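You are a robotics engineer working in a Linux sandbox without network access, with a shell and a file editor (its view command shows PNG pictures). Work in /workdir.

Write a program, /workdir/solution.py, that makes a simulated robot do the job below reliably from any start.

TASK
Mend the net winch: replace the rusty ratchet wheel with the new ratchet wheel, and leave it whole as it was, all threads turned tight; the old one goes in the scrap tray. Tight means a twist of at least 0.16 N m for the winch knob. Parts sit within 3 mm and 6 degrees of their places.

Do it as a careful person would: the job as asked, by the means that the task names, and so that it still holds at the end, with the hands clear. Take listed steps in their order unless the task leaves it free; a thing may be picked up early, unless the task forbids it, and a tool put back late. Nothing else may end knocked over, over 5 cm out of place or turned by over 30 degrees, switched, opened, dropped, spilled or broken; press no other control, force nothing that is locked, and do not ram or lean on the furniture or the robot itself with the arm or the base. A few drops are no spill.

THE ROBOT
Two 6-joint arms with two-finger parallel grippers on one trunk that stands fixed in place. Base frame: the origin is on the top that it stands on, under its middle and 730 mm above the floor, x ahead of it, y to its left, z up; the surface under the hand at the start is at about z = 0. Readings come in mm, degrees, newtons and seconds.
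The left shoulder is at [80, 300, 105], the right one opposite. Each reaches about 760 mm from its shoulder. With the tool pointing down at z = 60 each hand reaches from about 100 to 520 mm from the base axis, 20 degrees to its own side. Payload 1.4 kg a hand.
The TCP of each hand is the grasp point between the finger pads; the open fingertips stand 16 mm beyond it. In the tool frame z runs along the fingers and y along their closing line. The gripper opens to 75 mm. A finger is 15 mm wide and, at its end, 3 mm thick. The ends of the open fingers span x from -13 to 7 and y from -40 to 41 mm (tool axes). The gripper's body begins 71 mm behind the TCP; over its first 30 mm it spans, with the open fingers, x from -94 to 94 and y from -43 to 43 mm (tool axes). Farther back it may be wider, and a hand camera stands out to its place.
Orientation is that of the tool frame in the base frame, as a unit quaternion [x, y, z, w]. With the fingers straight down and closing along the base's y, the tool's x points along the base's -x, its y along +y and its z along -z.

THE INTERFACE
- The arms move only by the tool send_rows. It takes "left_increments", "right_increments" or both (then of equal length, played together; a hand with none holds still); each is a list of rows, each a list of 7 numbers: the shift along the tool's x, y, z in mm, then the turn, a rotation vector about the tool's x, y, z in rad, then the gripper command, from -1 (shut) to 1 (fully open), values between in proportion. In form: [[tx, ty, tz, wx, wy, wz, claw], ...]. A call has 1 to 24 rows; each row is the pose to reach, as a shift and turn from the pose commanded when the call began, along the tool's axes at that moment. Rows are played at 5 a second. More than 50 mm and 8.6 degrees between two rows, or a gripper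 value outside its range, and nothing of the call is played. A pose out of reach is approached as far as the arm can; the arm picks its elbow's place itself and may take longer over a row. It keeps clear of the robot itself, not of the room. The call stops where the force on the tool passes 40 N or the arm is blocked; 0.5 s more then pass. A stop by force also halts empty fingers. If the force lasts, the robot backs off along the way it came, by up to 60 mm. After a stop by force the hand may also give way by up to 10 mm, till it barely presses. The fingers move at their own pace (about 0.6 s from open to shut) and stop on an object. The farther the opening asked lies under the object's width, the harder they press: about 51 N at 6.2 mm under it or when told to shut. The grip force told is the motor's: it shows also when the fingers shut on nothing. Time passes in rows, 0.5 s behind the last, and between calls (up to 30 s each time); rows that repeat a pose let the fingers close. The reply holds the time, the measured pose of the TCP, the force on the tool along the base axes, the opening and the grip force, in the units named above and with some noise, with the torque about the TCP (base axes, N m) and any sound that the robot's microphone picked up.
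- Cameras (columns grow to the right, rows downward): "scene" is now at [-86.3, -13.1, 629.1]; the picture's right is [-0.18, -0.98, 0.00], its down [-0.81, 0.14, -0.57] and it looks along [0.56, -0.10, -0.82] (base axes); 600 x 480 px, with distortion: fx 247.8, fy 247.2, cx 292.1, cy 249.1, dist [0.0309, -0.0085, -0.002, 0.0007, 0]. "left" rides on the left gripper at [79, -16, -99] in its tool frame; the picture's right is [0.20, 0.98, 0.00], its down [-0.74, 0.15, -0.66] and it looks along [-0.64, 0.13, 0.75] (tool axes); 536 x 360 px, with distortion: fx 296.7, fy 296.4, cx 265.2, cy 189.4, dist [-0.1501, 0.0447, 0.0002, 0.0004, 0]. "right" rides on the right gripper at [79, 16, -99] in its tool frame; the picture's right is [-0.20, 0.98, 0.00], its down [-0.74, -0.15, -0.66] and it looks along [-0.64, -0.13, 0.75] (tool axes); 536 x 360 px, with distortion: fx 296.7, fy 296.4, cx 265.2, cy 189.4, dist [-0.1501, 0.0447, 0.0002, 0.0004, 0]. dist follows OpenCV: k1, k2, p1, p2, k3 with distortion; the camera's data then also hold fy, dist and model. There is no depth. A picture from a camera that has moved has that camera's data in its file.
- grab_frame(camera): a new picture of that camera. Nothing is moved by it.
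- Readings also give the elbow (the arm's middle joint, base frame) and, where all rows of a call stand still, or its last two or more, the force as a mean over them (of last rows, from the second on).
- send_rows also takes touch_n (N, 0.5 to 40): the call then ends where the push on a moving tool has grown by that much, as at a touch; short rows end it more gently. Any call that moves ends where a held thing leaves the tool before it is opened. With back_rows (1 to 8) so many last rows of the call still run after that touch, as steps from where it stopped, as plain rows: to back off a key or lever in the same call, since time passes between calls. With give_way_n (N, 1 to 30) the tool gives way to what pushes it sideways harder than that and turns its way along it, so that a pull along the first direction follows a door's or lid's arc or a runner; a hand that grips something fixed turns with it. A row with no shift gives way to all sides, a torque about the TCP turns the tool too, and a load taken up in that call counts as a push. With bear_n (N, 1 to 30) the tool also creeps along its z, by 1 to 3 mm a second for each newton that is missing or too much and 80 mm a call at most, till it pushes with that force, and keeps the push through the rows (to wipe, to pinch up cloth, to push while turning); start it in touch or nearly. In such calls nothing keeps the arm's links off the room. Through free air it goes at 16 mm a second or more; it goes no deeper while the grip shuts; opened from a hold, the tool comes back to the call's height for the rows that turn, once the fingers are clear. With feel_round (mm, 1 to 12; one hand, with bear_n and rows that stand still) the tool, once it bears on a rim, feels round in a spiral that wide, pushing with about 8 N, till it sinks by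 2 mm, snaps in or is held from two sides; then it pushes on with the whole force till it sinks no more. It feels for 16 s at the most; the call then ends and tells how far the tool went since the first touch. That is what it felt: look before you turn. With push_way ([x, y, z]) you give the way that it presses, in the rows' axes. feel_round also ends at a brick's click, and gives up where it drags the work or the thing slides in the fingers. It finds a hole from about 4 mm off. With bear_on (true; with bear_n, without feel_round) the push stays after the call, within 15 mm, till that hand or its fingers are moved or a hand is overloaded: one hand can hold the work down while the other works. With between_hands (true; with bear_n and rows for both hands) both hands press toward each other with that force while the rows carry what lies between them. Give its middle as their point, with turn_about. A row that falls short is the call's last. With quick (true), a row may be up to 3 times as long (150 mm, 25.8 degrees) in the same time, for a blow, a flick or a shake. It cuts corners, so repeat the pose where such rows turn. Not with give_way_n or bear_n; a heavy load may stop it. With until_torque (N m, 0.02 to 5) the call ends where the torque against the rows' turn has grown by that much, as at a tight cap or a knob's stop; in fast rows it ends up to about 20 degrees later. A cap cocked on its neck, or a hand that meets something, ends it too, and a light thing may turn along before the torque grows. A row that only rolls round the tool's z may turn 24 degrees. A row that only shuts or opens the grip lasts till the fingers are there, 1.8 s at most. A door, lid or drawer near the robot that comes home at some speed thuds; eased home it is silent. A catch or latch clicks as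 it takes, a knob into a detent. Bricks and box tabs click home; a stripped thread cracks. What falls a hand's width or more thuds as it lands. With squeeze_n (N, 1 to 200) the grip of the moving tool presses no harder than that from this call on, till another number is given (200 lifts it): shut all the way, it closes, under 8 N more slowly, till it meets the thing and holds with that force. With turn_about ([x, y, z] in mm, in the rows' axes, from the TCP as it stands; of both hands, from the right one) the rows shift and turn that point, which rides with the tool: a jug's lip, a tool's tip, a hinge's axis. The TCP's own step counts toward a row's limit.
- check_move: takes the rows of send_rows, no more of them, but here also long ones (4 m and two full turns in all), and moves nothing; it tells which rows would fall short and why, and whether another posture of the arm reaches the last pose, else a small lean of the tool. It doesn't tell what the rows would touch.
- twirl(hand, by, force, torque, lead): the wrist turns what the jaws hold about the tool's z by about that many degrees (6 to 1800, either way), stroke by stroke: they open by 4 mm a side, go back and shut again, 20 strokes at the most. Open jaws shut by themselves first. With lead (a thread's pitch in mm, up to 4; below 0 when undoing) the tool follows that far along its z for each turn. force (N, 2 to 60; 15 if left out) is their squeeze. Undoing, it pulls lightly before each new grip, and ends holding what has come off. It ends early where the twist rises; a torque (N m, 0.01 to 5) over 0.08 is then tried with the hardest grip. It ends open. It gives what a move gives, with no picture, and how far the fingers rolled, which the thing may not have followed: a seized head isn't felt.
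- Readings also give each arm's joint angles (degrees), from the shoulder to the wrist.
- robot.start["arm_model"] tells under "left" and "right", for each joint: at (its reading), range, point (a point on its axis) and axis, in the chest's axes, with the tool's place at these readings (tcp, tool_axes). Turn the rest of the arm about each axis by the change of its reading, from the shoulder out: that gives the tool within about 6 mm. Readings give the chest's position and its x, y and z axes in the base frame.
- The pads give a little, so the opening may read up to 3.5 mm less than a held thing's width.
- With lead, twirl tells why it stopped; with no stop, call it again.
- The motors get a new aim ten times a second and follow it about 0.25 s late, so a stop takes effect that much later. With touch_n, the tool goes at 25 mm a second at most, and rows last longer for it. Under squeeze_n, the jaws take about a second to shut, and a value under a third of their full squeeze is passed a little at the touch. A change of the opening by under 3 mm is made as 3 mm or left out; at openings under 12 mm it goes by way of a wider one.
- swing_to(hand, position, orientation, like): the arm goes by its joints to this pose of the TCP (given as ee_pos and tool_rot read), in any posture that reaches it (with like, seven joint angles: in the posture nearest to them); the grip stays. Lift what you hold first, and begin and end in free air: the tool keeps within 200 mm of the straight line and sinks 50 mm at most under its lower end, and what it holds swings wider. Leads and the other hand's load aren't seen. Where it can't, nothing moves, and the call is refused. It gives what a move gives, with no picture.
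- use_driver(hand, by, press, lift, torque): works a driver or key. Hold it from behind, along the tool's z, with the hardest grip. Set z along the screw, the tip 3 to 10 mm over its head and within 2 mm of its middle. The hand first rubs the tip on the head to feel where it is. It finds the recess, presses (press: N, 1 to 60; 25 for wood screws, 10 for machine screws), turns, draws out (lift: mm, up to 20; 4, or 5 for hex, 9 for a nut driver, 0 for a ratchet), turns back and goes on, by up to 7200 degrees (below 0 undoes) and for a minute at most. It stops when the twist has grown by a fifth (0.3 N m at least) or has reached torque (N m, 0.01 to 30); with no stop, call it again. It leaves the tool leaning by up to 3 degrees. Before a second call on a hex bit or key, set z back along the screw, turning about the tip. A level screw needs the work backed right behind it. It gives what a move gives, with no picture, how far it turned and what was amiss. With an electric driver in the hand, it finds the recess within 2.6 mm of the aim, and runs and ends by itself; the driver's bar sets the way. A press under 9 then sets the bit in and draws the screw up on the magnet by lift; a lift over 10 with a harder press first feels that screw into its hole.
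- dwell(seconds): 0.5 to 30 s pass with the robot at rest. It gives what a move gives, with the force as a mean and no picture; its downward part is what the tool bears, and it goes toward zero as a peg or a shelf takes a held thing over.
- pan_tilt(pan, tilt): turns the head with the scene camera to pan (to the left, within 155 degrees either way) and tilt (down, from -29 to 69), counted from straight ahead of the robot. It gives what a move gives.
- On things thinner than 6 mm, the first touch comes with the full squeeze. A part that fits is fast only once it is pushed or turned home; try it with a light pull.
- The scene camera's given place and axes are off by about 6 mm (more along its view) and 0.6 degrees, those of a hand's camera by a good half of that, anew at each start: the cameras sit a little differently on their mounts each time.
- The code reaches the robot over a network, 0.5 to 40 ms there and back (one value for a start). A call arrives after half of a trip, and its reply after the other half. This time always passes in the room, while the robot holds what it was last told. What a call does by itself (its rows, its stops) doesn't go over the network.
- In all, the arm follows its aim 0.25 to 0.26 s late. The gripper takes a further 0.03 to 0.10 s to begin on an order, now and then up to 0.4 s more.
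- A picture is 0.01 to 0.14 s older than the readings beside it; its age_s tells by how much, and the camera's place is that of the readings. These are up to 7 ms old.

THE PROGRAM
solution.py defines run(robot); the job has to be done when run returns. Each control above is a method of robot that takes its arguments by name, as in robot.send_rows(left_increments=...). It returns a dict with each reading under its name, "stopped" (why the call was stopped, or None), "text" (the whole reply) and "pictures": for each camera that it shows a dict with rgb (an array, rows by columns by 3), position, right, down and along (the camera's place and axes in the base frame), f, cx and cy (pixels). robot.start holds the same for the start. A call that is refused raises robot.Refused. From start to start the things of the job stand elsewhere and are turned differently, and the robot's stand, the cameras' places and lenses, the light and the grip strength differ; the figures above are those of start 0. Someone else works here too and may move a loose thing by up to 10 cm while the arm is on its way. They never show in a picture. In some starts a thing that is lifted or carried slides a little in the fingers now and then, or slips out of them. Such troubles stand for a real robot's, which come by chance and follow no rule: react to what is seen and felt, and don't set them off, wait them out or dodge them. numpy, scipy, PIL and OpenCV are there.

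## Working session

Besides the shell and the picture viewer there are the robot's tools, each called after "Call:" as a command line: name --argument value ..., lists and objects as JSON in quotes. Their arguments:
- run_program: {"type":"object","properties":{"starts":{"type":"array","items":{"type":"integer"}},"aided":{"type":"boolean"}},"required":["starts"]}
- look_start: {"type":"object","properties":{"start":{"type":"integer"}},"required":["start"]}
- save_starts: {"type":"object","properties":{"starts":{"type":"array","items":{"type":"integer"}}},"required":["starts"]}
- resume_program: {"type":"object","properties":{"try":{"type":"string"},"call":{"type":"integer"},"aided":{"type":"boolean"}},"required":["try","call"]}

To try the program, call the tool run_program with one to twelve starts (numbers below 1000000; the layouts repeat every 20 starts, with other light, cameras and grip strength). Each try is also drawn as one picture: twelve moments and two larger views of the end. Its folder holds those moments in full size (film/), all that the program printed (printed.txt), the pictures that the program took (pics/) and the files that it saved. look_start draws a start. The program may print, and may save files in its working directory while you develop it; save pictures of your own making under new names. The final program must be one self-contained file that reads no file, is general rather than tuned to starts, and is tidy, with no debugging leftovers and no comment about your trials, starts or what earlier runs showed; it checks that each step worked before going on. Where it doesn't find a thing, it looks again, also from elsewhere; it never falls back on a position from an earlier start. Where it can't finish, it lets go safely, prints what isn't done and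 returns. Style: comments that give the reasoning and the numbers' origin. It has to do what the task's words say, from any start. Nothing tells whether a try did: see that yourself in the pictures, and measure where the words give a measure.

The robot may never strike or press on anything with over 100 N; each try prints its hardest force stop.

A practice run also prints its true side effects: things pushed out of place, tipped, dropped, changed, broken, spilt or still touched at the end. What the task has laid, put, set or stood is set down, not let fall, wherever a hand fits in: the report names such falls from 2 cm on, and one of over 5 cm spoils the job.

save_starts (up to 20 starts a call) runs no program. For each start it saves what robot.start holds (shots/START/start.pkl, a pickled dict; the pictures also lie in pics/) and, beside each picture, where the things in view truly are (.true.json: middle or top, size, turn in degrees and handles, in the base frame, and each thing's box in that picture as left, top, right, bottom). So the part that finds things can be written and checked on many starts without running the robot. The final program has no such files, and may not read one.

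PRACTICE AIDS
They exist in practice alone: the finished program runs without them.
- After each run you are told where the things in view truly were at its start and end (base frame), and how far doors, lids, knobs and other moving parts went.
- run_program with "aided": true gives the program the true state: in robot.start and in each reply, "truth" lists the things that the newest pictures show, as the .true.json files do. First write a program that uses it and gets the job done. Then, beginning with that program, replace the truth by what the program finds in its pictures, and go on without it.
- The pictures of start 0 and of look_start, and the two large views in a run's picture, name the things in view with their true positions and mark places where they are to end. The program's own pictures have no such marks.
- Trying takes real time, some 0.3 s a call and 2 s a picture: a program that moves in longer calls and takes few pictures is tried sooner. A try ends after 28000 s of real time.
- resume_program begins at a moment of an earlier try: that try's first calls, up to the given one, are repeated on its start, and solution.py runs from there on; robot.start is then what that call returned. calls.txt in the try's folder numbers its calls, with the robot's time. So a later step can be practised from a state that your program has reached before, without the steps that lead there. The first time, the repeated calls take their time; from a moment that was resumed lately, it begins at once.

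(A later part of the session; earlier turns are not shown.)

```bash
cd /workdir && cat src/5_*.py
```

```text
# ---------------------------------------------------------------- where things are

SEEN = 0.25  # support from which a fit is trusted: right ones get 0.3 to 0.8, wrong ones under 0.15
STEP = 4.0  # of the overhead map
MAP = np.stack(np.meshgrid(np.arange(60, 540, STEP), np.arange(-560, 460, STEP), [0.0], indexing='ij'), -1)[:, :, 0]


def mean_over(values, shown, inner, outer):
    """Mean of a map's values over a ring round each cell, and the share of that ring that shows."""
    steps = np.arange(-int(outer / STEP), int(outer / STEP) + 1) * STEP
    radius = np.hypot(*np.meshgrid(steps, steps))
    ring = ((radius >= inner) & (radius <= outer)).astype(float)
    total, count = (cv2.filter2D(x * shown, -1, ring, borderType=cv2.BORDER_CONSTANT) for x in (1.0 * values, 1.0))
    return total / np.maximum(count, 1), np.abs(count) / ring.sum()


class Bench:
    """The hands and the things. The scene camera tells roughly where a thing is, the hand cameras exactly."""

    def __init__(self, robot):
        self.robot = robot
        self.hands = Hand(robot, 'left'), Hand(robot, 'right')
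        self.table = Body([Prism(rect(-300, 1200, -1200, 1200), -20, 0, 'wood', weight=0)], Pose())
        self.board = Body([Prism(rect(-150, 150, -330, 330), BOARD_TOP - 0.1, BOARD_TOP, 'board')], Pose())
        self.plate = Part('winch', plate_shape(), 90, 360)
        self.tray = Part('scrap tray', tray_shape(), 62, 90)
        # Tilts of 25 degrees and more keep the gripper's body off the shaft's top while it holds a low part.
        wheel = dict(radius=40, period=90, seat=35, width=21, low=9.5, depth=6, tilts=(27, 33, 38), weight=2.0)
        self.old = Part('rusty wheel', wheel_shape('rust', 'rust'), centre=(0, 0, 5), **wheel)
        self.new = Part('new wheel', wheel_shape('steel', 'bright'), centre=(0, 0, 5), **wheel)
        self.drum = Part('drum', drum_shape(), 27.5, 360, seat=41, bore=17, width=54, low=22, depth=13,
                         tilts=(36, 42, 30), weight=5.4, centre=(8, 0, 45))
        self.crank = Part('crank', crank_shape(), 23, 360, seat=54.3)
        self.knob = Part('knob', knob_shape(), 17.5, 0, seat=115, width=35, low=4.5, depth=5,
                         tilts=(12, 18, 24, 30), weight=0.2, centre=(0, 0, 7))
        self.parts = self.plate, self.tray, self.old, self.new, self.drum, self.crank, self.knob

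    def known(self):
        return [part for part in self.parts if part.place]

    def other(self, hand):
        return self.hands[hand is self.hands[0]]

    def riding(self, pose):
        """The parts that move with a pose."""
        return [part for part in self.known() if pose in part.pose.chain()]

    def scene(self):
        return [self.table, self.board, *self.known(), *[b for hand in self.hands for b in (hand.body, *hand.links())]]

    def in_tray(self, p):
        return self.tray.place and np.all(np.abs((p - self.tray.at()) @ self.tray.pose.R)[:2] < 45)

    def floor(self, p):
        """Height of what lies under a point: the tray's floor, the plate, the board or the table."""
        if self.in_tray(p):
            return self.tray.at()[2] + TRAY_FLOOR
        if self.plate.place and np.all(np.abs((p - self.plate.at()) @ self.plate.pose.R - [20, 0, 0])[:2] < [80, 50]):
            return PLATE_TOP
        return BOARD_TOP if self.inset(p) > 0 else 0.0

    def inset(self, p):
        """How far points lie inside the board's outline."""
        return ([150, 330] - np.abs((p - self.board.at()) @ self.board.pose.R)[..., :2]).min(-1)

    def in_reach(self, p):
        """Whether points lie on the board or close by. Behind it stands a leaflet with pictures of the parts."""
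        return (self.inset(p) > -70) & (p[..., 0] < self.board.at()[0] + 165)

    def seat(self, part, yaw=0.0, z=None):
        """Note that a part is on the winch, at that yaw from the plate's; in its seat unless a height is given."""
        part.pose.parent, part.place = (self.drum if part is self.crank else self.plate).pose, 'winch'
        part.pose.p, part.pose.R, part.fallen = (part.seat if z is None else z) * UP, rz(yaw), False

    def seated(self, part):
        return part.place == 'winch' and part is not self.knob and abs(part.pose.p[2] - part.seat) < 3

    def keyed(self):
        """The parts on the winch whose turn counts: the new wheel, and the drum with its crank."""
        return [part for part in (self.new, self.drum) if part.place == 'winch']

    def askew(self):
        """Degrees by which each of those is turned from how it belongs."""
        return np.array([wrap(part.yaw() - self.plate.yaw(), part.period) for part in self.keyed()])

    def stand(self, part, p, yaw):
        """Note that a part stands loose at p."""
        part.place = None
        z = 0.0 if part is self.plate else self.floor(p)
        part.pose.p, part.pose.R, part.pose.parent, part.place = np.r_[p[:2], z], rz(yaw), None, 'loose'

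    # ------------------------------------------------------------ the scene camera

    def overview(self):
        pic = self.robot.grab_frame(camera='scene')['pictures']['scene']
        return View(pic, camera_pose(pic))

    def find_board(self, view):
        self.board.pose.p, best = np.array([310.0, -60, 0]), (0, None, 0)
        shifts, scene = square(240, 5), [self.table, self.board]
        shifts = shifts[np.abs(shifts[:, 0]) <= 90]
        for yaw in range(-12, 13, 2):
            self.board.pose.R = rz(yaw)
            scores = search(view, [self.board], scene, shifts, px=12, width=2.5)
            best = max(best, (scores.max(), scores.argmax(), yaw), key=lambda b: b[0])
        self.board.pose.p, self.board.pose.R = self.board.pose.p + shifts[best[1]], rz(best[2])
        sets, _ = fit([(view, self.board)], self.scene(), {self.board.pose: doubt((20, 20, 0.01), (0.01, 0.01, 5))})
        return support(sets, self.board) > SEEN

    def suspects(self, view, part):
        """Up to three places, the likeliest first, where a blob of the part's colour and size is to be seen."""
        X = MAP + (BOARD_TOP + min(part.points[:, 2].max() / 2, 15)) * UP
        uv, rays = view.project(X), (X - view.eye()).reshape(-1, 3)
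        logs = np.log(view.sample(uv) + 10)
        chroma = logs - logs.mean(-1, keepdims=True)
        others = [body for body in self.scene()[2:] if body not in self.riding(part.pose)]
        hidden = (cast(others, view.eye(), unit(rays))[1] >= 0).reshape(X.shape[:2])
        shown = view.inside(uv) & ~cv2.dilate(hidden.astype(np.uint8), np.ones((5, 5))).astype(bool)
        inset = self.inset(X)
        board = np.median(logs[shown & (inset > 15)], axis=0)
        # Hues are taken against the board's, which cancels the colour cast.
        chroma -= board - board.mean()
        if part is self.plate:
            like = chroma[..., 2] - chroma[..., 0] > 0.3
        elif part is self.tray:
            like = chroma[..., 0] - chroma[..., 1] > 0.7
        else:
            # Neither board nor wood, nor the blend of the two along the board's edge.
            wood = np.median(chroma[shown & (inset < -10) & (inset > -40)], axis=0)
            blend = np.where(inset > 8, 0, np.clip(chroma @ wood / (wood @ wood), np.where(inset < -8, 0.7, 0), 1.4))
            odd = np.linalg.norm(chroma - blend[..., None] * wood, axis=-1)
            shade = np.where(inset > 8, np.abs((logs - board).mean(-1)), 0)
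            like = np.clip((np.hypot(odd, 0.12 * shade) - 0.025) / 0.03, 0, 1)
        inside, share = mean_over(like, shown, 0, 0.9 * part.radius)
        score = (inside - 0.7 * mean_over(like, shown, 1.3 * part.radius, 1.7 * part.radius)[0]) * share ** 0.3
        score[~self.in_reach(X)] = 0
        places = []
        while len(places) < 3 and score.max() > 0.25:
            places.append(MAP[np.unravel_index(score.argmax(), score.shape)])
            score[apart(MAP, places[-1]) < 2 * part.radius] = 0
        return places

    def scan(self, view, part, reach, yaws):
        """Shift and turn a part to where its edges match the picture best; returns how well they do."""
        bodies, scene, start, best = self.riding(part.pose), self.scene(), part.pose.R, (-1, None, None)
        pixel = np.linalg.norm(part.at() - view.eye()) / view.f
        step = max(1.2 * pixel, reach / 30)
        shifts = square(reach, step)
        shifts = shifts[self.in_reach(part.at() + shifts) | (np.abs(shifts).sum(1) == 0)]
        for yaw in yaws:
            part.pose.R = start @ rz(yaw)
            scores = search(view, bodies, scene, shifts, px=5, width=max(1.5, 0.7 * step / pixel))
            best = max(best, (scores.max(), shifts[scores.argmax()], part.pose.R), key=lambda b: b[0])
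        part.pose.p, part.pose.R = part.pose.p + best[1], best[2]
        return best[0]

    def spot(self, view, part, not_at=()):
        """Find a loose part in a picture of the scene camera: by its colour, then by its edges."""
        before, part.place = (part.pose.p, part.pose.R), None
        for place in self.suspects(view, part):
            if any(apart(place, p) < 25 for p in not_at):
                continue
            self.stand(part, place, part.yaw())
            self.scan(view, part, part.radius, [0])
            if part.period:
                self.scan(view, part, 6, np.arange(0, part.period, 4))
            bodies, free = self.riding(part.pose), {part.pose: doubt((8, 8, 0.01), (0.01, 0.01, 8))}
            sets, _ = fit([(view, body) for body in bodies], self.scene(), free, reaches=(5, 4, 3))
            if support(sets, *bodies) > SEEN and self.in_reach(part.at()):
                return True
        (part.pose.p, part.pose.R), part.place = before, None
        return False

    def survey(self):
        """Find the board, the winch and the tray; the head turns if they are not all in view."""
        for part in (self.old, self.drum, self.crank, self.knob):
            self.seat(part)
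        for pan in (None, 0, 20, -20):
            if pan is not None:
                self.robot.pan_tilt(pan=pan, tilt=56)
            view = self.overview()
            if self.find_board(view) and self.spot(view, self.plate) and self.spot(view, self.tray):
                self.spot(view, self.new)  # an arm may hide it for now
                return
        raise Trouble('the winch, its board or the tray is not to be seen')

    # ------------------------------------------------------------ the hand cameras

    def align(self, hand, view, covariance):
        """Turn the hand's estimate about its camera till the winch lies roughly where the picture has it."""
        eye, axes = view.pose.world()
        to = self.plate.at() + 60 * UP - eye
        J = np.c_[np.eye(3), np.cross(np.eye(3), eye + to - hand.tool.p).T]
        reach = np.clip(3 * np.sqrt(np.trace(J @ covariance @ J.T)), 6, 60)
        shifts = square(reach, 1.5) @ axes.T
        shift = shifts[search(view, self.riding(self.plate.pose), self.scene(), shifts).argmax()]
        turn = rotvec(np.cross(unit(to + shift), unit(to)))
        hand.tool.p, hand.tool.R = eye + turn @ (hand.tool.p - eye), turn @ hand.tool.R

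    def slide(self, hand, view):
        """Shift and turn the load between the pads to where its edges match best."""
        pose, best = hand.load.pose, (-1, None, None)
        shifts, start = square(16, 1.0)[:, [0, 2, 1]], pose.R
        for turn in np.radians(np.arange(-15, 16, 5)):
            pose.R = rotvec([0, turn, 0]) @ start
            scores = search(view, self.riding(hand.tool), self.scene(), shifts @ hand.tool.R.T, width=2)
            best = max(best, (scores.max(), shifts[scores.argmax()], pose.R), key=lambda b: b[0])
        pose.p, pose.R = pose.p + best[1], best[2]

    def freedom(self, part):
        """How far a part may be from where it is thought to be."""
        if part is self.plate:
            return doubt((0.7, 0.7, 0.01), (0.01, 0.01, 0.5))  # it stands loose and is easily nudged
        if part.place == 'hand':
            return doubt((2.5, 0.7, 2.5), (1.5, 3, 1.5))
        if part is self.crank:
            return doubt((0.4, 0.4, 0.15), (0.2, 0.2, 0.001))  # the drum is round: its yaw is the crank's
        if part.place == 'winch':
            return doubt((0.4, 0.4, 0.15 if self.seated(part) else 2), (0.2, 0.2, 3))  # the play of bores and squares
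        return doubt(10, 10) if part.fallen else doubt((10, 10, 0.3), (0.1, 0.1, 10))

    def look(self, *hands, seek=None):
        """Fit the models to new pictures of those hands' cameras, and return the parts that were seen.

        It corrects the hands' poses, the winch if it is in view, the hands' loads and the part sought.
        """
        views = {hand: hand.picture() for hand in hands}
        free = {hand.tool: hand.before_look() for hand in hands}
        marks = self.plate.at() + np.outer([60, 100 if self.drum.place == 'winch' else 60], UP)
        facing = [hand for hand, view in views.items() if view.inside(view.project(marks), 20).any()
                  and np.linalg.norm(marks[0] - view.eye()) < 420]  # farther off, its edges blur together
        heads = [self.plate] * bool(facing) + [hand.load for hand in hands if hand.load]
        if seek and seek.place == 'loose' and seek not in heads:
            heads.append(seek)
        groups = {head: self.riding(head.pose) for head in heads}
        parts = [part for group in groups.values() for part in group]
        free.update({part.pose: self.freedom(part) for part in parts})
        before = {pose: (pose.p, pose.R) for pose in free}
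        expected = dict(before)
        for part in parts:
            if part.place == 'winch':
                z = part.seat if self.seated(part) else part.pose.p[2]
                expected[part.pose] = z * UP, rz(heading(part.pose.R[:, 0]))
        targets = [(view, part) for hand, view in views.items() for part in parts
                   if hand in facing or part not in groups.get(self.plate, ())]
        for hand in facing:
            self.align(hand, views[hand], free[hand.tool])
        missing = [head for head in heads if head is seek]
        # What is not found near its place is sought as far off as someone may have moved it.
        for reach in (25, 115):
            for head in missing:
                head.pose.p, head.pose.R = before[head.pose]
                if head.place == 'hand':
                    holder = next(hand for hand in hands if hand.load is head)
                    self.slide(holder, views[holder])
                elif head is self.plate:
                    self.sweep(views[facing[0]], head, reach)
                    free[head.pose] = doubt((10, 10, 0.01), (0.01, 0.01, 10))
                else:
                    self.sweep(views[hands[0]], head, reach)
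                expected[head.pose] = head.pose.p, head.pose.R
            rough = missing or min(hand.looks for hand in hands) < 2
            sets, after = fit(targets, self.scene(), free, (12, 8, 5, 3) if rough else (7, 4, 3), expected)
            # It takes more to believe that the whole winch has moved.
            missing = [head for head in heads
                       if support(sets, *groups[head]) < SEEN * (1.4 if head is self.plate and reach > 50 else 1)]
            if not missing:
                break
        for pose in (part.pose for head in missing for part in groups[head]):
            pose.p, pose.R = before[pose]
        for hand in hands:
            if any(head not in missing and head.place != 'hand' for head in heads):
                hand.after_look(after[hand.tool])
            hand.update()
        found = [part for head in heads if head not in missing for part in groups[head]]
        return {part for part in found if support(sets, part) > SEEN * 0.8}

    def sweep(self, view, part, reach):
        """Search a hand camera's picture for a loose part within that reach, and find how it is turned."""
        yaw = part.yaw()
        if part.fallen:
            self.match_fallen(view, part, reach)
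        else:
            self.match(view, part, reach)
            self.stand(part, part.at(), part.yaw())
        turn = part.yaw() - yaw
        part.pose.R = part.pose.R @ rz(wrap(turn, part.period or 360) - turn)

    def match(self, view, part, reach):
        wheel = part in (self.old, self.new)
        self.scan(view, part, reach, (0, 7.5, 15) if wheel else [0])
        if wheel:
            # The teeth look the same every 22.5 degrees; once they are matched, the hub alone decides.
            self.scan(view, part, 4, np.arange(-10, 11, 2.5))
            free = self.freedom(part) if part.fallen else doubt((5, 5, 2), (1, 1, 5))
            fit([(view, part)], self.scene(), {part.pose: free}, reaches=(5, 3))
            self.scan(view, part, 0, np.arange(0, 90, 22.5))
        elif part.period:
            near = reach < 50 and not part.fallen or part is self.plate
            self.scan(view, part, 4, np.arange(-30, 31, 5) if near else np.arange(0, part.period, 5))

    def match_fallen(self, view, part, reach):
        """Try the part leaning every way, one edge on the ground, and keep the best fit of the likeliest tries."""
        pose, p, yaw, bodies = part.pose, part.at(), part.yaw(), self.riding(part.pose)
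        tries, best = [(1.0, pose.p, pose.R)], (0, pose.p, pose.R)

        def rated(score):  # seen edge-on, a flat part would match any straight edge
            return score * (unit(view.eye() - pose.p) @ pose.R[:, 2] > 0.25), pose.p, pose.R

        for lean, way in [(0, 0), *grid(np.radians([13, 26, 39]), np.arange(0, 360, 30))]:
            self.stand(part, p, yaw)
            pose.p, pose.R = pose.p + part.radius * np.sin(lean) * UP, rotvec(lean * ahead(way)) @ pose.R
            tries.append(rated(self.scan(view, part, max(reach, 75), [0])))
        for _, pose.p, pose.R in sorted(tries, key=lambda t: -t[0])[:8]:
            self.match(view, part, 8)
            sets, _ = fit([(view, body) for body in bodies], self.scene(), {pose: self.freedom(part)})
            best = max(best, rated(support(sets, *bodies)), key=lambda b: b[0])
        _, pose.p, pose.R = best

    def look_at_turns(self, hand):
        """A look at the winch after its parts may have been turned by up to 10 degrees."""
        self.look(hand)
        for part in self.keyed():
            self.scan(hand.view, part, 0, np.arange(-10, 11, 2))
        return self.look(hand)

    def on_shaft(self, hand, part):
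        """Whether a part that was let fall hangs on the shaft; if so, its height and yaw are noted."""
        last, yaw, part.place = part.at(), part.yaw() - self.plate.yaw(), None
        self.look(hand)
        view, best, heights = hand.view, (-1, 0, 0), np.arange(part.seat, SHAFT_TOP)
        for turn in np.arange(-45, 46, 3) if part.period else [0]:
            self.seat(part, yaw + turn)
            scores = search(view, self.riding(part.pose), self.scene(), np.outer(heights - part.seat, UP))
            best = max(best, (scores.max(), yaw + turn, heights[scores.argmax()]))
        self.seat(part, *best[1:])
        if part in self.look(hand):
            return True
        self.stand(part, last, yaw + self.plate.yaw())
        part.fallen = True
        return False
```

```bash
cd /workdir && cat src/6_*.py
```

```text
# ---------------------------------------------------------------- choosing grips, places and ways

FREE_AT = 124.0  # height of the knob's foot where its thread ends; above that it only rests on the shaft
CLEAR = SHAFT_TOP + 12  # a part whose foot is this high is off the shaft, for all errors of the arm


class Room:
    """The free space of one hand as things stand. Every point of a thing counts as the top of a column."""

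    def __init__(self, bench, hand, ignore=(), alone=False):
        self.hand, self.board = hand, bench.board
        carried, other = bench.riding(hand.tool), bench.other(hand)
        bases = [h.kin.points[0] * [1, 1, 0] + 35 * ahead(a) + 130 * UP for h in bench.hands for a in range(0, 360, 20)]
        self.tops = np.vstack([part.cloud() for part in bench.known() if part not in (*carried, *ignore)] + bases)
        self.arm = None if alone else other.balls(other.q)
        self.load = np.zeros((0, 4))
        for part in carried:
            p, R = part.pose.world()
            foot = np.vstack([part.points[::2] * [1, 1, 0], 0 * UP]) @ R.T + p
            self.load = np.vstack([self.load, np.c_[(foot - hand.tool.p) @ hand.tool.R, np.full(len(foot), 3.0)]])

    def clearance(self, q):
        centres, radii = self.hand.balls(q, self.load)
        z = centres[:, 2]
        gap = np.hypot(cdist(centres[:, :2], self.tops[:, :2]), np.maximum(z[:, None] - self.tops[:, 2], 0)).min(1)
        # The leaflet leans back from 30 mm behind the board. The board's height is sure, so it gets 12 mm credit.
        behind = ((centres - self.board.at()) @ self.board.pose.R)[:, 0]
        wall = 650 - np.abs(centres - self.board.at())[:, 1]  # a wall may be that near beside the board's middle
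        gap = np.minimum.reduce([gap, 180 + z / 4 - behind, wall, z - BOARD_TOP + 12])
        if self.arm:
            gap = np.minimum(gap, (cdist(centres, self.arm[0]) - self.arm[1]).min(1) - 10)
        return (gap - radii).min()

    def admits(self, tip, R, gap=4.0, margin=5.0):
        """Whether a pose is in reach and that far from everything."""
        q = self.hand.solve(tip, R, margin=margin)
        return q is not None and self.clearance(q) >= gap

    def detours(self, q):
        """That posture, and others above, behind and beside it, turned towards an easy one if need be."""
        hand = self.hand
        p, R, _ = hand.true_pose(q)
        tip, found = p + R @ TIP, [q]
        bearing = hand.bearing(tip)
        # Heading straight out is easiest on the joints; only an empty hand may change its tilt.
        easy = rz(wrap(bearing + 90 - heading(R[:, 1]))) @ R if hand.load else pointing(bearing, 42)
        steps = (40, 0), (90, 0), (145, 0), (15, 70), (50, 70), (110, 70), (30, 140), (-60, 90)
        vias = [tip + up * UP - back * ahead(bearing) for up, back in steps] + [tip - 60 * R[:, 2]]
        for via in vias + [tip + 10 * UP + 130 * ahead(bearing + side) for side in (-90, 90)]:
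            if via[2] < 240 and hand.distance(via) > 130:
                postures = (hand.solve(via, R @ rotvec(share * logrot(R.T @ easy)), q) for share in (0, 0.3, 0.6, 1))
                found += islice((posture for posture in postures if posture is not None), 1)
        return found

    def rows_between(self, a, b):
        """Rows that the step between two postures takes, at 200 mm and 38 degrees a second."""
        mm, degrees = self.hand.kin.step(a, b)
        return max(mm / 40, degrees / 7.5, np.abs(b - a).max() / 14)

    def way_to(self, goal, onward=()):
        """The shortest joint path by such detours that keeps 20 mm from everything, less near its ends; or None.

        The robot must also allow the postures that are to follow.
        """
        hand, start = self.hand, self.hand.q
        ends = [(hand.kin.forward(q)[0], self.clearance(q)) for q in (start, goal)]

        def free(q):
            p = hand.kin.forward(q)[0]
            return self.clearance(q) >= min(20, *[gap - 3 + 0.1 * np.linalg.norm(p - end) for end, gap in ends])

        lasts = self.detours(goal)
        routes = [(start, a, b, goal) for a in self.detours(start) for b in lasts]
        timed = [([self.rows_between(a, b) for a, b in zip(route, route[1:])], route) for route in routes]
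        refusals = 0
        for rows, route in sorted(timed, key=lambda t: sum(t[0])):
            fine = [q for n, a, b in zip(rows, route, route[1:]) if n > 1e-6
                    for q in np.linspace(a, b, 2 * int(n + 1) + 1)[1:]]  # two postures a row
            if refusals < 6 and all(map(free, fine)):
                if hand.allows([*fine[1::2], goal], onward):
                    return fine[1::2] or [goal]
                refusals += 1
        return None


class Grip:
    """A way to hold a part: the hand, the tool's heading from the part's yaw, the tool's tilt, and the
    height that the arm must have to spare above the shaft, in case the part slides down in the fingers."""

    def __init__(self, hand, part, offset, tilt, spare=6.0):
        self.hand, self.part, self.offset, self.tilt, self.spare = hand, part, offset, tilt, spare
        # From this far back the fingertips are above the part, wherever someone may have pushed it.
        self.standoff = 110 if part.place == 'loose' and part.weight > 3 else 65 if part.period else 40

    def pose(self, foot, yaw, back=0.0):
        """Fingertip place and tool axes for the part standing there, or so far back along the fingers."""
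        t, R = np.radians(self.tilt), pointing(yaw + self.offset, self.tilt)
        height = self.part.low + 6.5 * abs(np.sin(t))  # the fingertips are 13 mm wide
        return foot + height * UP + self.part.depth * np.tan(t) * ahead(yaw + self.offset) - back * R[:, 2], R

    def on_part(self, back=0.0):
        """The same for the part just as it stands or leans."""
        (p, axes), (tip, R) = self.part.pose.world(), self.pose(0 * UP, 0, back)
        return p + axes @ tip, axes @ R

    def natural(self, p):
        """The part's yaw at which the tool heads straight away from its shoulder."""
        return self.hand.bearing(p) - self.offset

    def yaw_on_top(self, shaft, yaw):
        """The yaw nearest to the seat's at which the arm can hold the part above the shaft, or None."""
        if self.hand.solve(*self.pose(shaft + (self.part.seat + 25) * UP, yaw), margin=5) is not None:
            for share in (0, 0.35, 0.7, 1):
                top = yaw + share * wrap(self.natural(shaft) - yaw)
                if self.hand.solve(*self.pose(shaft + (CLEAR + self.spare) * UP, top)) is not None:
                    return top
        return None

    def swing(self, room, shaft):
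        """For the knob: how far the hand can turn it to either side of its natural yaw; 0 if under 65 degrees."""
        for half in (100, 90, 80, 72, 65):
            if all(room.admits(*self.pose(shaft + (FREE_AT + 1) * UP, self.natural(shaft) + side * half), margin=3)
                   for side in (-1, 1)):
                return half
        return 0


class Planner:
    def __init__(self, bench):
        self.bench = bench
        self.setbacks = []  # the grips that have failed at the present step: others get their turn

    def at_winch(self, hand):
        """The room for work on the winch: the grips are made to pass its parts, and the other hand makes way."""
        return Room(self.bench, hand, self.bench.riding(self.bench.plate.pose), alone=True)

    def stroke(self, grip):
        """Half the turn of a stroke on the knob; a grip that just had its 65 degrees surely has 55."""
        return max(grip.swing(self.at_winch(grip.hand), self.bench.plate.at()), 55)

    def seat_yaws(self, grip):
        """The part's yaw in its seat and above the shaft, if that grip can put it on or take it off; or None."""
        part, plate, room = grip.part, self.bench.plate, self.at_winch(grip.hand)
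        shaft, natural = plate.at(), grip.natural(plate.at())
        if not part.period:
            yaws = [natural] * bool(grip.swing(room, shaft))
        elif part.place == 'winch':
            yaws = [part.yaw()]
        else:
            yaws = sorted(plate.yaw() + np.arange(0, 360, part.period), key=lambda yaw: abs(wrap(yaw - natural)))[:2]
        for yaw in yaws:
            top = grip.yaw_on_top(shaft, yaw)
            backs = 0, grip.standoff if part.place == 'winch' else 40
            if top is not None and all(room.admits(*grip.pose(shaft + part.seat * UP, yaw, back), margin=3)
                                       for back in backs):
                return yaw, top
        return None

    def grips(self, part, goal):
        """The grips that can take the part from where it is to the winch, the tray or aside; the easiest first."""
        bench, foot, options = self.bench, part.at(), []
        end = (bench.tray if goal == 'tray' else bench.plate).at()
        # Only to shift it, a flat part may be taken more steeply: close to the shoulder, or behind the winch.
        shifting = 'winch' not in (part.place, goal) and part is not bench.drum
        tilts = (*part.tilts, 10, 0, -12, -24) if shifting else part.tilts
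        for hand in bench.hands:
            straight, far = hand.bearing(foot) - part.yaw(), hand.distance(foot) + hand.distance(end)
            # Wheels by the flats of the hub; the drum with the crank pointing out between the fingers.
            offsets = {90: np.arange(0, 360, 90), 360: np.arange(-36, 37, 12), 0: straight + np.arange(-105, 106, 15)}
            for offset in offsets[part.period]:
                for rank, tilt in enumerate(tilts):
                    cost = abs(wrap(offset - straight)) / 40 + rank / 2 + far / 100
                    cost += part.period == 360 and abs(offset) > 30
                    cost += sum(2 + 4 * ((g.offset, g.tilt) == (offset, tilt)) for g in self.setbacks if g.hand is hand)
                    if abs(wrap(offset - straight)) < 115:
                        options.append((cost, Grip(hand, part, offset, tilt, spare=20)))
                        options.append((cost + 1.5, Grip(hand, part, offset, tilt)))
        # The balls round the hand are some 5 mm too big: in the last resort that slack is used.
        for gap, (_, grip) in product((4, -2) if goal != 'winch' else (4,), sorted(options, key=lambda o: o[0])):
            hand = grip.hand
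            if 'winch' in (part.place, goal) and self.seat_yaws(grip) is None:
                continue
            if goal == 'tray' and hand.solve(*grip.pose(end + 60 * UP, grip.natural(end))) is None:
                continue
            room = Room(bench, hand, bench.riding(part.pose), alone=True)
            backs = np.linspace(grip.standoff, 0, 3)
            if part.place == 'winch' or all(room.admits(*grip.on_part(back), gap) for back in backs):
                yield grip

    def stands(self, grip, places):
        """Those of the places, each with a yaw, at which the hand can set its load down, let go and come back."""
        hand, room, empty = grip.hand, *(Room(self.bench, grip.hand, alone=True) for _ in range(2))
        empty.load = empty.load[:0]
        options = [(k + turn ** 2 / 150, k, turn) for k in range(len(places)) for turn in range(-90, 91, 30)]
        for _, k, turn in sorted(options):
            yaw = grip.natural(places[k]) + turn
            tip, R = hand.carrying_to(places[k], yaw)
            if (all(room.admits(tip + up * UP, R, gap=7) for up in (0, 45))
                    and all(empty.admits(tip - back * R[:, 2], R, gap=7) for back in (0, 60))):
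                yield places[k], yaw

    def free_places(self, grip):
        """Places on the board for a part, best first: far from all else, and out of the hands' ways to the winch."""
        bench, shaft = self.bench, self.bench.plate.at()
        places = square(320, 20) @ bench.board.pose.R.T + bench.board.at() + BOARD_TOP * UP
        places = places[bench.inset(places) > grip.part.radius + 12]
        gap = cdist(places[:, :2], Room(bench, grip.hand).tops[:, :2]).min(1) - grip.part.radius
        ways = [(hand, shaft) for hand in bench.hands] + [(bench.hands[0], bench.tray.at())]
        lanes = np.vstack([np.linspace(hand.kin.points[0], p, 25) for hand, p in ways])
        lane = cdist(places[:, :2], lanes[:, :2]).min(1)
        cost = (apart(places, grip.part.at()) + 2 * np.abs(grip.hand.distance(places) - 350)
                + 4 * np.maximum(90 - gap, 0) + 4 * np.maximum(140 - lane, 0))
        if grip.part is bench.knob:
            cost += 4 * np.maximum(150 - apart(places, shaft + [100, -15, 0]), 0)  # behind the winch no hand fits in
            if bench.old.place == 'winch':
                cost += 3 * np.maximum(places[:, 1] - shaft[1], 0)  # the left side is kept for the drum
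        return [places[k] for k in np.argsort(cost) if gap[k] > 30 and not bench.in_tray(places[k])][:40]
```

```bash
cd /workdir && sed -n 1,330p src/7_*.py
```

```text
# ---------------------------------------------------------------- the job

PITCH = 1.5  # of the knob's thread, from how the knob rises in the pictures
TIGHT = 0.3  # N m to aim for: about what the knob takes to undo, and safely over the 0.16 asked
ASKEW = 2.0  # the 6 degrees allowed, less 3 for the play of a square in its socket and 1 for a picture's error


class Job:
    def __init__(self, robot):
        self.bench = Bench(robot)
        self.planner, self.grip = Planner(self.bench), None

    # ------------------------------------------------------------ getting about

    def travel(self, hand, tip, R, onward=()):
        """Go round all things to a pose, if the robot allows it and the poses that are to follow."""
        goals = [hand.solve(*pose, margin=1) for pose in ((tip, R), *onward)]
        for _ in range(3):
            path = None if any(q is None for q in goals) else Room(self.bench, hand).way_to(goals[0], goals[1:])
            if path is None:
                raise NoWay(f'the {hand.side} hand has no free way to {np.round(tip)}')
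            arrived = hand.follow(path)
            hand.check_hold()
            if arrived:
                return
        raise Trouble(f'the {hand.side} hand keeps being stopped on its way')

    def travel_to_any(self, hand, poses):
        """Go to the first of the poses that is 25 mm from everything and has a way; False if there is none."""
        room = Room(self.bench, hand)
        for tip, R in poses:
            if room.admits(tip, R, gap=25):
                if close((hand.tip(), hand.tool.R), (tip, R), 15):
                    return True
                with suppress(NoWay):
                    self.travel(hand, tip, R)
                    return True
        return False

    def retire(self, hand):
        """Draw a hand back and outward, where it is out of the other's way and hides little of the board."""
        foot, yaws = hand.kin.points[0] * [1, 1, 0], hand.mirror * np.array([-25, -12, 0, -40])
        poses = [(foot + out * ahead(yaw) + 160 * UP, pointing(yaw, 15)) for out in (240, 280) for yaw in yaws]
        if not self.travel_to_any(hand, poses):
            raise Trouble(f'the {hand.side} hand cannot draw back')

    def watch(self, hand, p, distance=150):
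        """Bring an empty hand to where its camera sees a point from the side, and across the other's view."""
        other, bearing, options = self.bench.other(hand), hand.bearing(p), []
        across = heading(other.tool.R[:, 1]) if other.load else bearing
        for turn in (0, -20, 20, -40, 40, -60, 60):
            # A steep tool sees the point from 60 mm nearer, which helps close to the shoulder.
            for further, tilt in ((0, 25), (35, 25), (70, 25), (-60, 5)):
                cost = abs(turn) + abs(further) + max(abs(wrap(bearing + turn - across, 180)) - 35, 0) * 2
                tip = p * [1, 1, 0] - (distance + further) * ahead(bearing + turn) + 150 * UP
                if hand.distance(tip) > 140:
                    options.append((cost, (tip, pointing(bearing + turn, tilt))))
        return self.travel_to_any(hand, [pose for _, pose in sorted(options, key=lambda option: option[0])])

    def watcher(self, p, distance):
        """The nearest empty hand that can watch a point, brought there; or None."""
        for hand in sorted(self.bench.hands, key=lambda hand: hand.distance(p)):
            if hand.load is None:
                self.retire(self.bench.other(hand))
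                if self.watch(hand, p, distance):
                    return hand
        return None

    def get_bearings(self, hand):
        """Before a hand first comes near anything, it learns from the winch how its readings err."""
        plate = self.bench.plate
        for distance in (150, 170, 130, 190):
            if hand.looks or self.watch(hand, plate.at(), distance) and plate in self.bench.look(hand):
                return
            self.find(plate)
        raise Trouble(f'the {hand.side} hand does not see the winch')

    def find(self, part, not_at=()):
        """Look for a loose part all over the bench: from above with the arms drawn back, then from the hands."""
        bench, last = self.bench, part.at()
        for hand in bench.hands:
            self.retire(hand)
        if bench.spot(bench.overview(), part, not_at):
            return
        for p in [last, *(bench.board.at() + grid((-70, 70), (-220, 0, 220), [0]) @ bench.board.pose.R.T)]:
            bench.stand(part, p, part.yaw())
            hand = self.watcher(p, 90)
            if hand and part in bench.look(hand, seek=part):
                return
        part.place = None
        raise Trouble(f'the {part.name} is nowhere to be seen')

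    # ------------------------------------------------------------ taking and setting down

    def reach_for(self, part, goal):
        """Bring a hand close before a part, for the best grip that the robot has a way to."""
        for grip in self.planner.grips(part, goal):
            self.retire(self.bench.other(grip.hand))
            self.get_bearings(grip.hand)
            before, *onward = map(grip.on_part, np.linspace(grip.standoff, 0, 5))
            with suppress(NoWay):
                self.travel(grip.hand, *before, onward)
                self.grip = grip
                return grip
        raise NoWay(f'no hand can take the {part.name} where it is')

    def approach(self, part, goal):
        """Reach for a part, choosing the grip anew till a look from close by bears it out."""
        bench, not_at = self.bench, []
        for _ in range(8):
            if part.place is None:
                self.find(part, not_at)
            grip = self.reach_for(part, goal)
            before = part.pose.world()
            if part not in bench.look(grip.hand, seek=part):
                if part.place == 'winch':
                    raise Slipped(f'the {part.name} is not to be seen on the winch')
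                not_at, part.place = [*not_at, before[0]], None
            elif close(part.pose.world(), before, 20):
                return grip
        raise Trouble(f'the {part.name} cannot be approached')

    def take(self, part, goal):
        """Grip a part where it stands; returns the grip once the fingers' opening shows that they hold it."""
        for _ in range(4):
            grip = self.approach(part, goal)
            hand, before = grip.hand, part.pose.world()
            hand.move(grip.on_part(back=35 if part.period else 20), pace=18)
            if part in self.bench.look(hand, seek=part) and close(part.pose.world(), before, 8):
                tip, R = grip.on_part()
                if hand.move((tip, R), pace=12):
                    for _ in range(3):
                        if np.linalg.norm(hand.tip() - tip) > 1.6:
                            hand.nudge(tip, R)
                    hand.shut()
                    if abs(hand.opening - part.width) < 3:
                        return grip
                self.planner.setbacks.append(grip)
            self.let_go(hand)
        raise Trouble(f'the fingers do not get hold of the {part.name}')

    def hold(self, grip):
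        """Note that the part now goes with the hand: the pads have centred it and squared it up."""
        hand, part = grip.hand, grip.part
        part.pose.ride_on(hand.tool)
        part.pose.p[1], part.pose.R = 0, pointing(grip.offset, grip.tilt).T
        part.place, part.fallen, hand.load = 'hand', False, part

    def let_go(self, hand):
        """Open the fingers without letting the arm spring, and draw them back."""
        part, hand.load = hand.load, None
        if part:
            part.pose.ride_on(None)
            part.place = 'loose'
        hand.release()
        tip, R = hand.tip(), hand.tool.R
        for back in (60, 45, 30, 20, 12):
            if hand.solve(tip - back * R[:, 2], R, hand.q, margin=0.5) is not None:
                hand.move((tip - back * R[:, 2], R), pace=20)
                return

    def lower(self, hand, p, yaw):
        """Lower the load till its foot rests at about p, and return its height."""
        for deeper in (8, 16):  # aiming 8 mm deeper presses with some 3 to 8 N
            hand.move(hand.carrying_to(p - deeper * UP, yaw), pace=7, free=False)
            hand.check_hold()
            if hand.load.at()[2] > p[2] - deeper + 4:
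                break
        return hand.load.at()[2]

    def bring_over(self, grip, places, height):
        """Carry the load to that height over the first place where it can be stood; returns the place and yaw."""
        hand = grip.hand
        for p, yaw in islice(self.planner.stands(grip, places), 15):
            with suppress(NoWay):
                self.travel(hand, *hand.carrying_to(p + height * UP, yaw), onward=[hand.carrying_to(p, yaw)])
                return p, yaw
        raise Trouble(f'there is no room to set the {grip.part.name} down')

    def put_in_tray(self, grip):
        """Carry the load to the tray's floor, once a look from close by shows the tray there; returns its yaw."""
        bench, hand, tray = self.bench, grip.hand, self.bench.tray
        for _ in range(5):
            p, yaw = self.bring_over(grip, [tray.at() + TRAY_FLOOR * UP], 45)
            if tray not in bench.look(hand, seek=tray):
                self.find(tray)
            elif apart(tray.at(), p) < 30:
                p = tray.at() + TRAY_FLOOR * UP
                hand.move(hand.carrying_to(p + 32 * UP, yaw))
                hand.move(hand.carrying_to(p - 2 * UP, yaw), pace=7, free=False)  # a firm press shifts the light tray
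                return yaw
        raise Trouble('the tray cannot be approached')

    def set_down(self, grip, goal):
        """Carry the load to the tray or to a free place on the board, and stand it there."""
        bench, hand, part = self.bench, grip.hand, grip.part
        if goal == 'tray':
            yaw = self.put_in_tray(grip)
        else:
            p, yaw = self.bring_over(grip, self.planner.free_places(grip), 20)
            self.lower(hand, p, yaw)
        p = part.at()
        self.let_go(hand)
        bench.stand(part, p, yaw)
        if part not in bench.look(hand, seek=part) or goal == 'tray' and not bench.in_tray(part.at()):
            part.fallen = True
            raise Slipped(f'the {part.name} does not stand where it was put')

    # ------------------------------------------------------------ off the shaft and onto it

    def draw_off(self, grip, yaw, top):
        """Slide the held part up the shaft, and go on only when the picture shows it clear of it."""
        hand, part, shaft = grip.hand, grip.part, self.bench.plate.at()
        z = part.at()[2]
        stops = [(z + 25, yaw), (z + 70, top), (CLEAR, top)] if abs(top - yaw) > 1 else [(CLEAR, top)]
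        hand.move(*[hand.carrying_to(shaft + z * UP, yaw) for z, yaw in stops], pace=12, free=False)
        for _ in range(4):
            hand.check_hold()
            if part not in self.bench.look(hand):
                raise Trouble(f'the {part.name} is not to be seen in the hand')
            if part.at()[2] - part.radius * np.sin(np.radians(lean_of(part.pose.world()[1]))) > SHAFT_TOP + 6:
                return
            self.raise_load(hand, CLEAR + 4)
        raise Trouble(f'the {part.name} does not come off the shaft')

    def raise_load(self, hand, z):
        """Lift the load upright to that height; at the end of the arm's reach, leaning the tool outward gains more."""
        p = np.r_[hand.load.at()[:2], z]
        tip, R = hand.carrying_to(p, hand.load.yaw())
        for lean in (0, 4, 8, 12):
            turn = rotvec(np.radians(lean) * np.cross(ahead(hand.bearing(p)), UP))
            pose = p + turn @ (tip - p) + hand.load.radius * np.sin(np.radians(lean)) * UP, turn @ R
            if hand.solve(*pose, hand.q, margin=1) is not None:
                return hand.move(pose, pace=8, free=False)
        raise Trouble(f'the {hand.side} hand cannot lift the {hand.load.name} any higher')

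    def off_centre(self, part):
        """Level step from the mouth of a held part's bore to the shaft's axis."""
        p, R = part.pose.world()
        return (self.bench.plate.at() - p - part.bore * R[:, 2]) * [1, 1, 0]

    def thread_on(self, grip, yaw):
        """Bring the held part's bore over the shaft by sight, and feel it in."""
        bench, hand, part = self.bench, grip.hand, grip.part
        other, touch = bench.other(hand), SHAFT_TOP - part.bore
        # The knob only goes as far as its thread; the others may catch again on the shoulder below that.
        deep = FREE_AT + 4 if part is bench.knob else SHOULDER - part.bore - 7

        def pose(z, aside=0.0):
            return hand.carrying_to(bench.plate.at() + z * UP + aside, yaw)

        def look():
            hand.check_hold()
            for distance in (None, 120, 180, 150):
                if distance is None or self.watch(other, bench.plate.at(), distance):
                    if {bench.plate, part} <= bench.look(hand, other):
                        return
            raise Trouble(f'the {part.name} and the shaft are not both to be seen')

        def rub():
            """Press lightly and go round in a widening spiral; True once the part sinks."""
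            look()
            z = part.at()[2]
            spiral = [pose(z - 8, (0.3 + 0.8 * t) * ahead(360 * t)) for t in np.linspace(0, 3, 37)]
            for first in range(0, 36, 12):
                hand.move(*spiral[first:first + 13], free=False)
                if part.at()[2] < max(z - 3, deep):
                    return True
            return False

        self.travel(hand, *pose(CLEAR + 4))
        self.watch(other, bench.plate.at())
        look()
        for _ in range(6):
            if np.linalg.norm(self.off_centre(part)) > 3:
                hand.move(pose(max(part.at()[2], touch + 5)), pace=8)
            hand.move(pose(touch + 3), pace=5)
            look()
            for _ in range(4):
                if np.linalg.norm(self.off_centre(part)) > 0.35:
                    hand.nudge(*pose(min(part.at()[2], touch + 3)), part.pose.p + part.bore * part.pose.R[:, 2], 0.4)
            # Steps of 12 mm press with 7 N at the most, too little to tilt the part in the fingers.
            while (z := part.at()[2]) > deep:
                hand.move(pose(z - 12), pace=3, free=False)
                hand.check_hold()
                if part.at()[2] > max(z - 4, deep) and not rub():
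                    break
            else:
                return self.retire(other)
            hand.move(pose(touch + 6), free=False)
        raise Trouble(f'the {part.name} does not go on the shaft')

    def slide_home(self, grip, yaw):
        """Run a wheel or the drum down the shaft to its seat."""
        bench, hand, part = self.bench, grip.hand, grip.part
        hand.move(hand.carrying_to(bench.plate.at() + (part.seat + 20) * UP, yaw), pace=8, free=False)
        hand.check_hold()
        bench.look(hand)
        fitting = yaw + wrap(bench.new.yaw() - yaw, 90) if part is bench.drum else yaw
        # The drum's square socket has 3 degrees of play on the hub; off by more, it stops 15 mm short.
        seat = bench.plate.at() + part.seat * UP
        for turn in (0, 3, -3, 6, -6, 10, -10):
            hand.move(hand.carrying_to(seat + 19 * UP, fitting + turn), free=False)
            if self.lower(hand, seat, fitting + turn) < part.seat + 4:
                break
        else:
            raise Trouble(f'the {part.name} does not go down to its seat')
        yaw = part.yaw()
        self.let_go(hand)
        bench.seat(part, yaw - bench.plate.yaw())
        if part not in bench.look_at_turns(hand):
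            raise Slipped(f'the {part.name} is not to be seen in its seat')
        self.square_up(part)

    def in_line(self):
        """Whether wheel and crank, and so the round drum between them, sit square to the plate."""
        return abs(self.bench.askew().mean()) < ASKEW

    def square_up(self, part):
        """Turn the wheel, or the drum and with it wheel and crank, till they are in line with the plate."""
        bench = self.bench
        for _ in range(5):
            if self.in_line():
                return
            grip = self.take(part, 'winch')
            turn = -bench.askew().mean()
            grip.hand.move(grip.pose(part.at(), part.yaw() + turn), pace=4, free=False)
            self.let_go(grip.hand)
            for each in bench.keyed():
                bench.seat(each, each.yaw() + turn - bench.plate.yaw())
```

```bash
cd /workdir && sed -n 330,600p src/7_*.py
```

```text
                bench.seat(each, each.yaw() + turn - bench.plate.yaw())
            bench.look_at_turns(grip.hand)
        raise Trouble(f'the {part.name} stays askew')

    # ------------------------------------------------------------ the knob

    def turning(self, grip, start, end, z, rise=0.0, step=15.0, hop=0.0):
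        """Joint path that turns the fingers about the shaft, between yaws counted from the natural one."""
        hand, shaft, path = grip.hand, self.bench.plate.at(), [grip.hand.q]
        for share in np.linspace(0, 1, int(abs(end - start) / step) + 2):
            height = z + share * rise + hop * min(1, 5 * share, 5 * (1 - share))
            pose = grip.pose(shaft + height * UP, grip.natural(shaft) + start + share * (end - start))
            path.append(hand.solve(*pose, path[-1] if share else None, margin=0))
            if path[-1] is None:
                raise Trouble(f'the {hand.side} hand cannot turn the knob')
        return path[2:]

    def fingers_yaw(self, grip):
        return wrap(heading(grip.hand.tool.R[:, 1]) - 90 - grip.hand.bearing(self.bench.plate.at()))

    def regrip(self, grip, yaw):
        """Rows that open the fingers, swing them round the knob to that yaw, and shut them.

        The soft arm strays in a brisk swing, so the fingers go high and wide, lest they drag the crank along.
        """
        hand, wide, z = grip.hand, claw_for(62), self.bench.knob.at()[2] + 0.5
        aims = hand.lead(self.turning(grip, self.fingers_yaw(grip), yaw, z, step=20, hop=max(FREE_AT - z, 0)))
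        return [hand.aim, *aims, aims[-1], aims[-1]], [wide] * (len(aims) + 2) + [claw_for(self.bench.knob.width - 7)]

    def stroke(self, grip, start, end, press=0.0):
        """Take a new grip on the knob at one yaw and turn it briskly to the other."""
        hand, knob = grip.hand, self.bench.knob
        aims, claws = self.regrip(grip, start)
        z = knob.at()[2]
        rise = min(PITCH * (end - start) / 360, max(FREE_AT - z, 0))
        path = self.turning(grip, start, end, z, rise)
        turn = hand.lead(path, -press * UP, aims[-1]) + hand.lead(path[-1:], 0 * UP, path[-1])
        hand.send(aims + turn, claws + claws[-1:] * len(turn), quick=True)
        self.check_knob(hand)
        knob.pose.p = knob.pose.p + rise * UP

    def check_knob(self, hand):
        if abs(hand.opening - self.bench.knob.width) > 3:
            raise Slipped('the knob is not between the fingers')

    def knob_height(self, hand):
        if self.bench.knob not in self.bench.look(hand):
            raise Slipped('the knob is not to be seen on the shaft')
        return self.bench.knob.at()[2]

    def unscrew(self, grip):
        """Undo the knob till a light pull lifts it."""
        hand, knob, half = grip.hand, grip.part, self.planner.stroke(grip)
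        hand.follow(self.turning(grip, self.fingers_yaw(grip), 45, knob.at()[2], step=6), free=False)
        for count in range(1, 30):
            # The last stroke ends at the natural yaw, where the arm has the height to lift the knob.
            last = (FREE_AT - knob.at()[2]) * 360 / PITCH < half
            self.stroke(grip, -half, 0 if last else half)
            if count % 4 == 0:
                self.knob_height(hand)
            if last:
                # A pull of 4 N lifts a free knob by 9 mm and a held one by under 1 mm.
                tip, R = hand.tip(), hand.tool.R
                hand.move((tip + 10 * UP, R), pace=6, free=False)
                if hand.tip()[2] > tip[2] + 5:
                    knob.pose.p = knob.pose.p + (hand.tip()[2] - tip[2]) * UP
                    return
                hand.move((tip, R), free=False)
        raise Trouble('the knob does not come off its thread')

    def screw_on(self, grip):
        """Run the knob down its thread briskly to within a turn of the crank, then slowly till it is tight."""
        bench, hand, knob = self.bench, grip.hand, grip.part
        z, half = knob.at()[2], self.planner.stroke(grip)
        for count in range(1, 30):
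            spare = (z - knob.seat - 0.8) * 360 / PITCH
            if spare < 60:
                break
            self.stroke(grip, half, half - min(2 * half, spare), press=3 * (z > FREE_AT - 1.5))
            z = knob.at()[2]
            if count % 3 == 0 or z < knob.seat + 2:
                z = self.knob_height(hand)
        else:
            raise Trouble('the knob does not take the thread')
        if not self.in_line():
            self.let_go(hand)
            self.square_up(bench.drum)
            grip = self.take(knob, 'winch')
        self.tighten(grip)
        self.let_go(grip.hand)
        self.watch(grip.hand, bench.plate.at())
        if self.knob_height(grip.hand) > knob.seat + 1.5:
            raise Trouble('the knob jams before it is down')
        if np.abs(bench.askew()).max() > 5.5:
            raise Trouble('the crank has turned with the knob')

    def tighten(self, grip):
        """Turn the knob on in steps, ever smaller as its twist rises: by 0.013 N m a degree once it bears."""
        hand, knob, twists, rise = grip.hand, grip.part, [], 0.1
        half = self.planner.stroke(grip)
        for _ in range(8):
            hand.send(*self.regrip(grip, half), quick=True)
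            yaw = half
            while yaw > 5 - half:
                step = min(14 if rise < 0.07 else 6 if rise < 0.15 else 2.5, yaw + half)
                hand.follow(self.turning(grip, yaw, yaw - step, knob.at()[2], step=7.5), free=False)
                self.check_knob(hand)
                # What the wrist shows while the knob runs free is its own friction.
                twists.append(hand.torque[2])
                yaw, rise = yaw - step, twists[-1] - min(np.percentile(twists, 25), 0.2)
                if rise > TIGHT:
                    return
        raise Trouble('the knob does not get tight')

    # ------------------------------------------------------------ the whole job

    def take_off(self, grip):
        """Bring a part that the hand has gripped on the winch up and clear of the shaft."""
        part, shaft = grip.part, self.bench.plate.at()
        if part is self.bench.knob:
            self.unscrew(grip)
        yaw = part.yaw() if part.period else grip.natural(shaft)
        top = grip.yaw_on_top(shaft, yaw)
        self.hold(grip)
        self.draw_off(grip, yaw, grip.natural(shaft) if top is None else top)

    def put_on(self, grip):
        """Fit the part that the hand holds to the winch."""
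        bench, hand, part = self.bench, grip.hand, grip.part
        yaws = self.planner.seat_yaws(grip) or self.planner.seat_yaws(Grip(hand, part, grip.offset, grip.tilt))
        if yaws is None:
            raise Trouble(f'the {part.name} cannot be brought to the shaft in this grip')
        yaw, top = yaws
        self.thread_on(grip, top)
        if part is bench.knob:
            z = self.lower(hand, bench.plate.at() + FREE_AT * UP, top)
            self.let_go(hand)
            bench.seat(part, z=z)
            self.screw_on(self.take(part, 'winch'))  # the best grip for turning need not be the one for fetching
        else:
            self.slide_home(grip, yaw)

    def carry(self, part, goal):
        """Take a part from where it is to the winch, to the tray, or aside."""
        try:
            grip = self.take(part, goal)
        except NoWay:
            if part.place != 'loose' or goal == 'aside':
                raise
            self.carry(part, 'aside')  # to a handier place first
            grip = self.take(part, goal)
        if part.place == 'loose':
            yaw = part.yaw()
            self.hold(grip)
            grip.hand.move(grip.hand.carrying_to(part.at() + 25 * UP, yaw), pace=12)
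            grip.hand.check_hold()
        elif goal != 'winch':
            self.take_off(grip)
        elif part is self.bench.knob:
            return self.screw_on(grip)
        else:
            yaw = part.yaw() + wrap(self.bench.plate.yaw() - part.yaw(), part.period)
            self.hold(grip)
            return self.slide_home(grip, yaw)
        return self.put_on(grip) if goal == 'winch' else self.set_down(grip, goal)

    def free_hands(self):
        """Set down what a hand still holds, on the shaft if it is threaded on it, and draw back."""
        for hand in self.bench.hands:
            part, shaft = hand.load, self.bench.plate.at()
            try:
                hand.check_hold()
                if part and apart(part.at(), shaft) < 5 and part.at()[2] + part.bore < SHAFT_TOP - 3:
                    self.lower(hand, shaft + part.seat * UP, part.yaw())
                elif part:
                    if apart(part.at(), shaft) < 50 and part.at()[2] < CLEAR - 4:
                        self.raise_load(hand, CLEAR)
                    self.set_down(self.grip, 'aside')
            except Slipped:
                pass
            except Trouble:
                part.fallen = True
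                self.sink(hand)
            if hand.claw < 1:
                self.let_go(hand)

    def sink(self, hand):
        """The last resort with a load: away from the shaft, then straight down till it bears on something."""
        part, shaft = hand.load, self.bench.plate.at()
        try:
            if part and apart(part.at(), shaft) < 90 and part.at()[2] > SHAFT_TOP:
                hand.move((hand.tip() - 130 * ahead(hand.bearing(shaft)), hand.tool.R), pace=12, free=False)
            while part and part.at()[2] > 0:
                z = part.at()[2]
                hand.move((hand.tip() - 15 * UP, hand.tool.R), pace=8, free=False)
                if part.at()[2] > z - 7:
                    break
        except Trouble as trouble:
            print(f'The {part.name} cannot be set down properly: {trouble}')

    def locate(self, part):
        """After a mishap: see whether the part is on the shaft, or else where it stands."""
        bench, not_at = self.bench, []
        if apart(part.at(), bench.plate.at()) < 30:
            hand = self.watcher(bench.plate.at(), 150)
            if hand and bench.on_shaft(hand, part):
                return
        for _ in range(3):
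            if part.place:
                bench.stand(part, part.at(), part.yaw())
                hand = self.watcher(part.at(), 90)
                if hand is None or part in bench.look(hand, seek=part):
                    return
                not_at.append(part.at())
            self.find(part, not_at)
        raise Trouble(f'the {part.name} does not lie the right way up anywhere')

    def lies_at(self, part, goal):
        return part.place == 'loose' and (goal == 'aside' or goal == 'tray' and self.bench.in_tray(part.at()))

    def achieve(self, part, goal):
        """One step of the job, begun anew from where the part is after a slip or any other trouble."""
        self.planner.setbacks, self.grip = [], None
        for attempts_left in range(7, -1, -1):
            try:
                return self.carry(part, goal)
            except Trouble as trouble:
                if isinstance(trouble, NoWay) and self.lies_at(part, goal):
                    return None
                if not attempts_left:
                    raise
                print(f'Trying again: {trouble}')
                if self.grip and not isinstance(trouble, Slipped):
                    self.planner.setbacks.append(self.grip)
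            self.free_hands()
            self.locate(part)
            if self.lies_at(part, goal) and not part.fallen:  # what fell there is still set down properly
                return None

    def work(self, to_do):
        bench = self.bench
        bench.survey()
        for part, goal in ((bench.knob, 'aside'), (bench.drum, 'aside'), (bench.old, 'tray'),
                           (bench.new, 'winch'), (bench.drum, 'winch'), (bench.knob, 'winch')):
            self.achieve(part, goal)
            to_do.pop(0)


def run(robot):
    job = Job(robot)
    to_do = ['take the knob off', 'take the drum and crank off', 'put the rusty wheel in the tray',
             'fit the new wheel', 'put the drum and crank back', 'screw the knob on tight']
    try:
        job.work(to_do)
    except (Trouble, robot.Refused) as trouble:
        print(f'Stopped: {trouble}')
    try:
        job.free_hands()
        for hand in job.bench.hands:
            job.retire(hand)
    except (Trouble, robot.Refused) as trouble:
        print(f'The hands are not clear: {trouble}')
    print('Not done: ' + ', '.join(to_do) if to_do else 'The winch is mended.')
```

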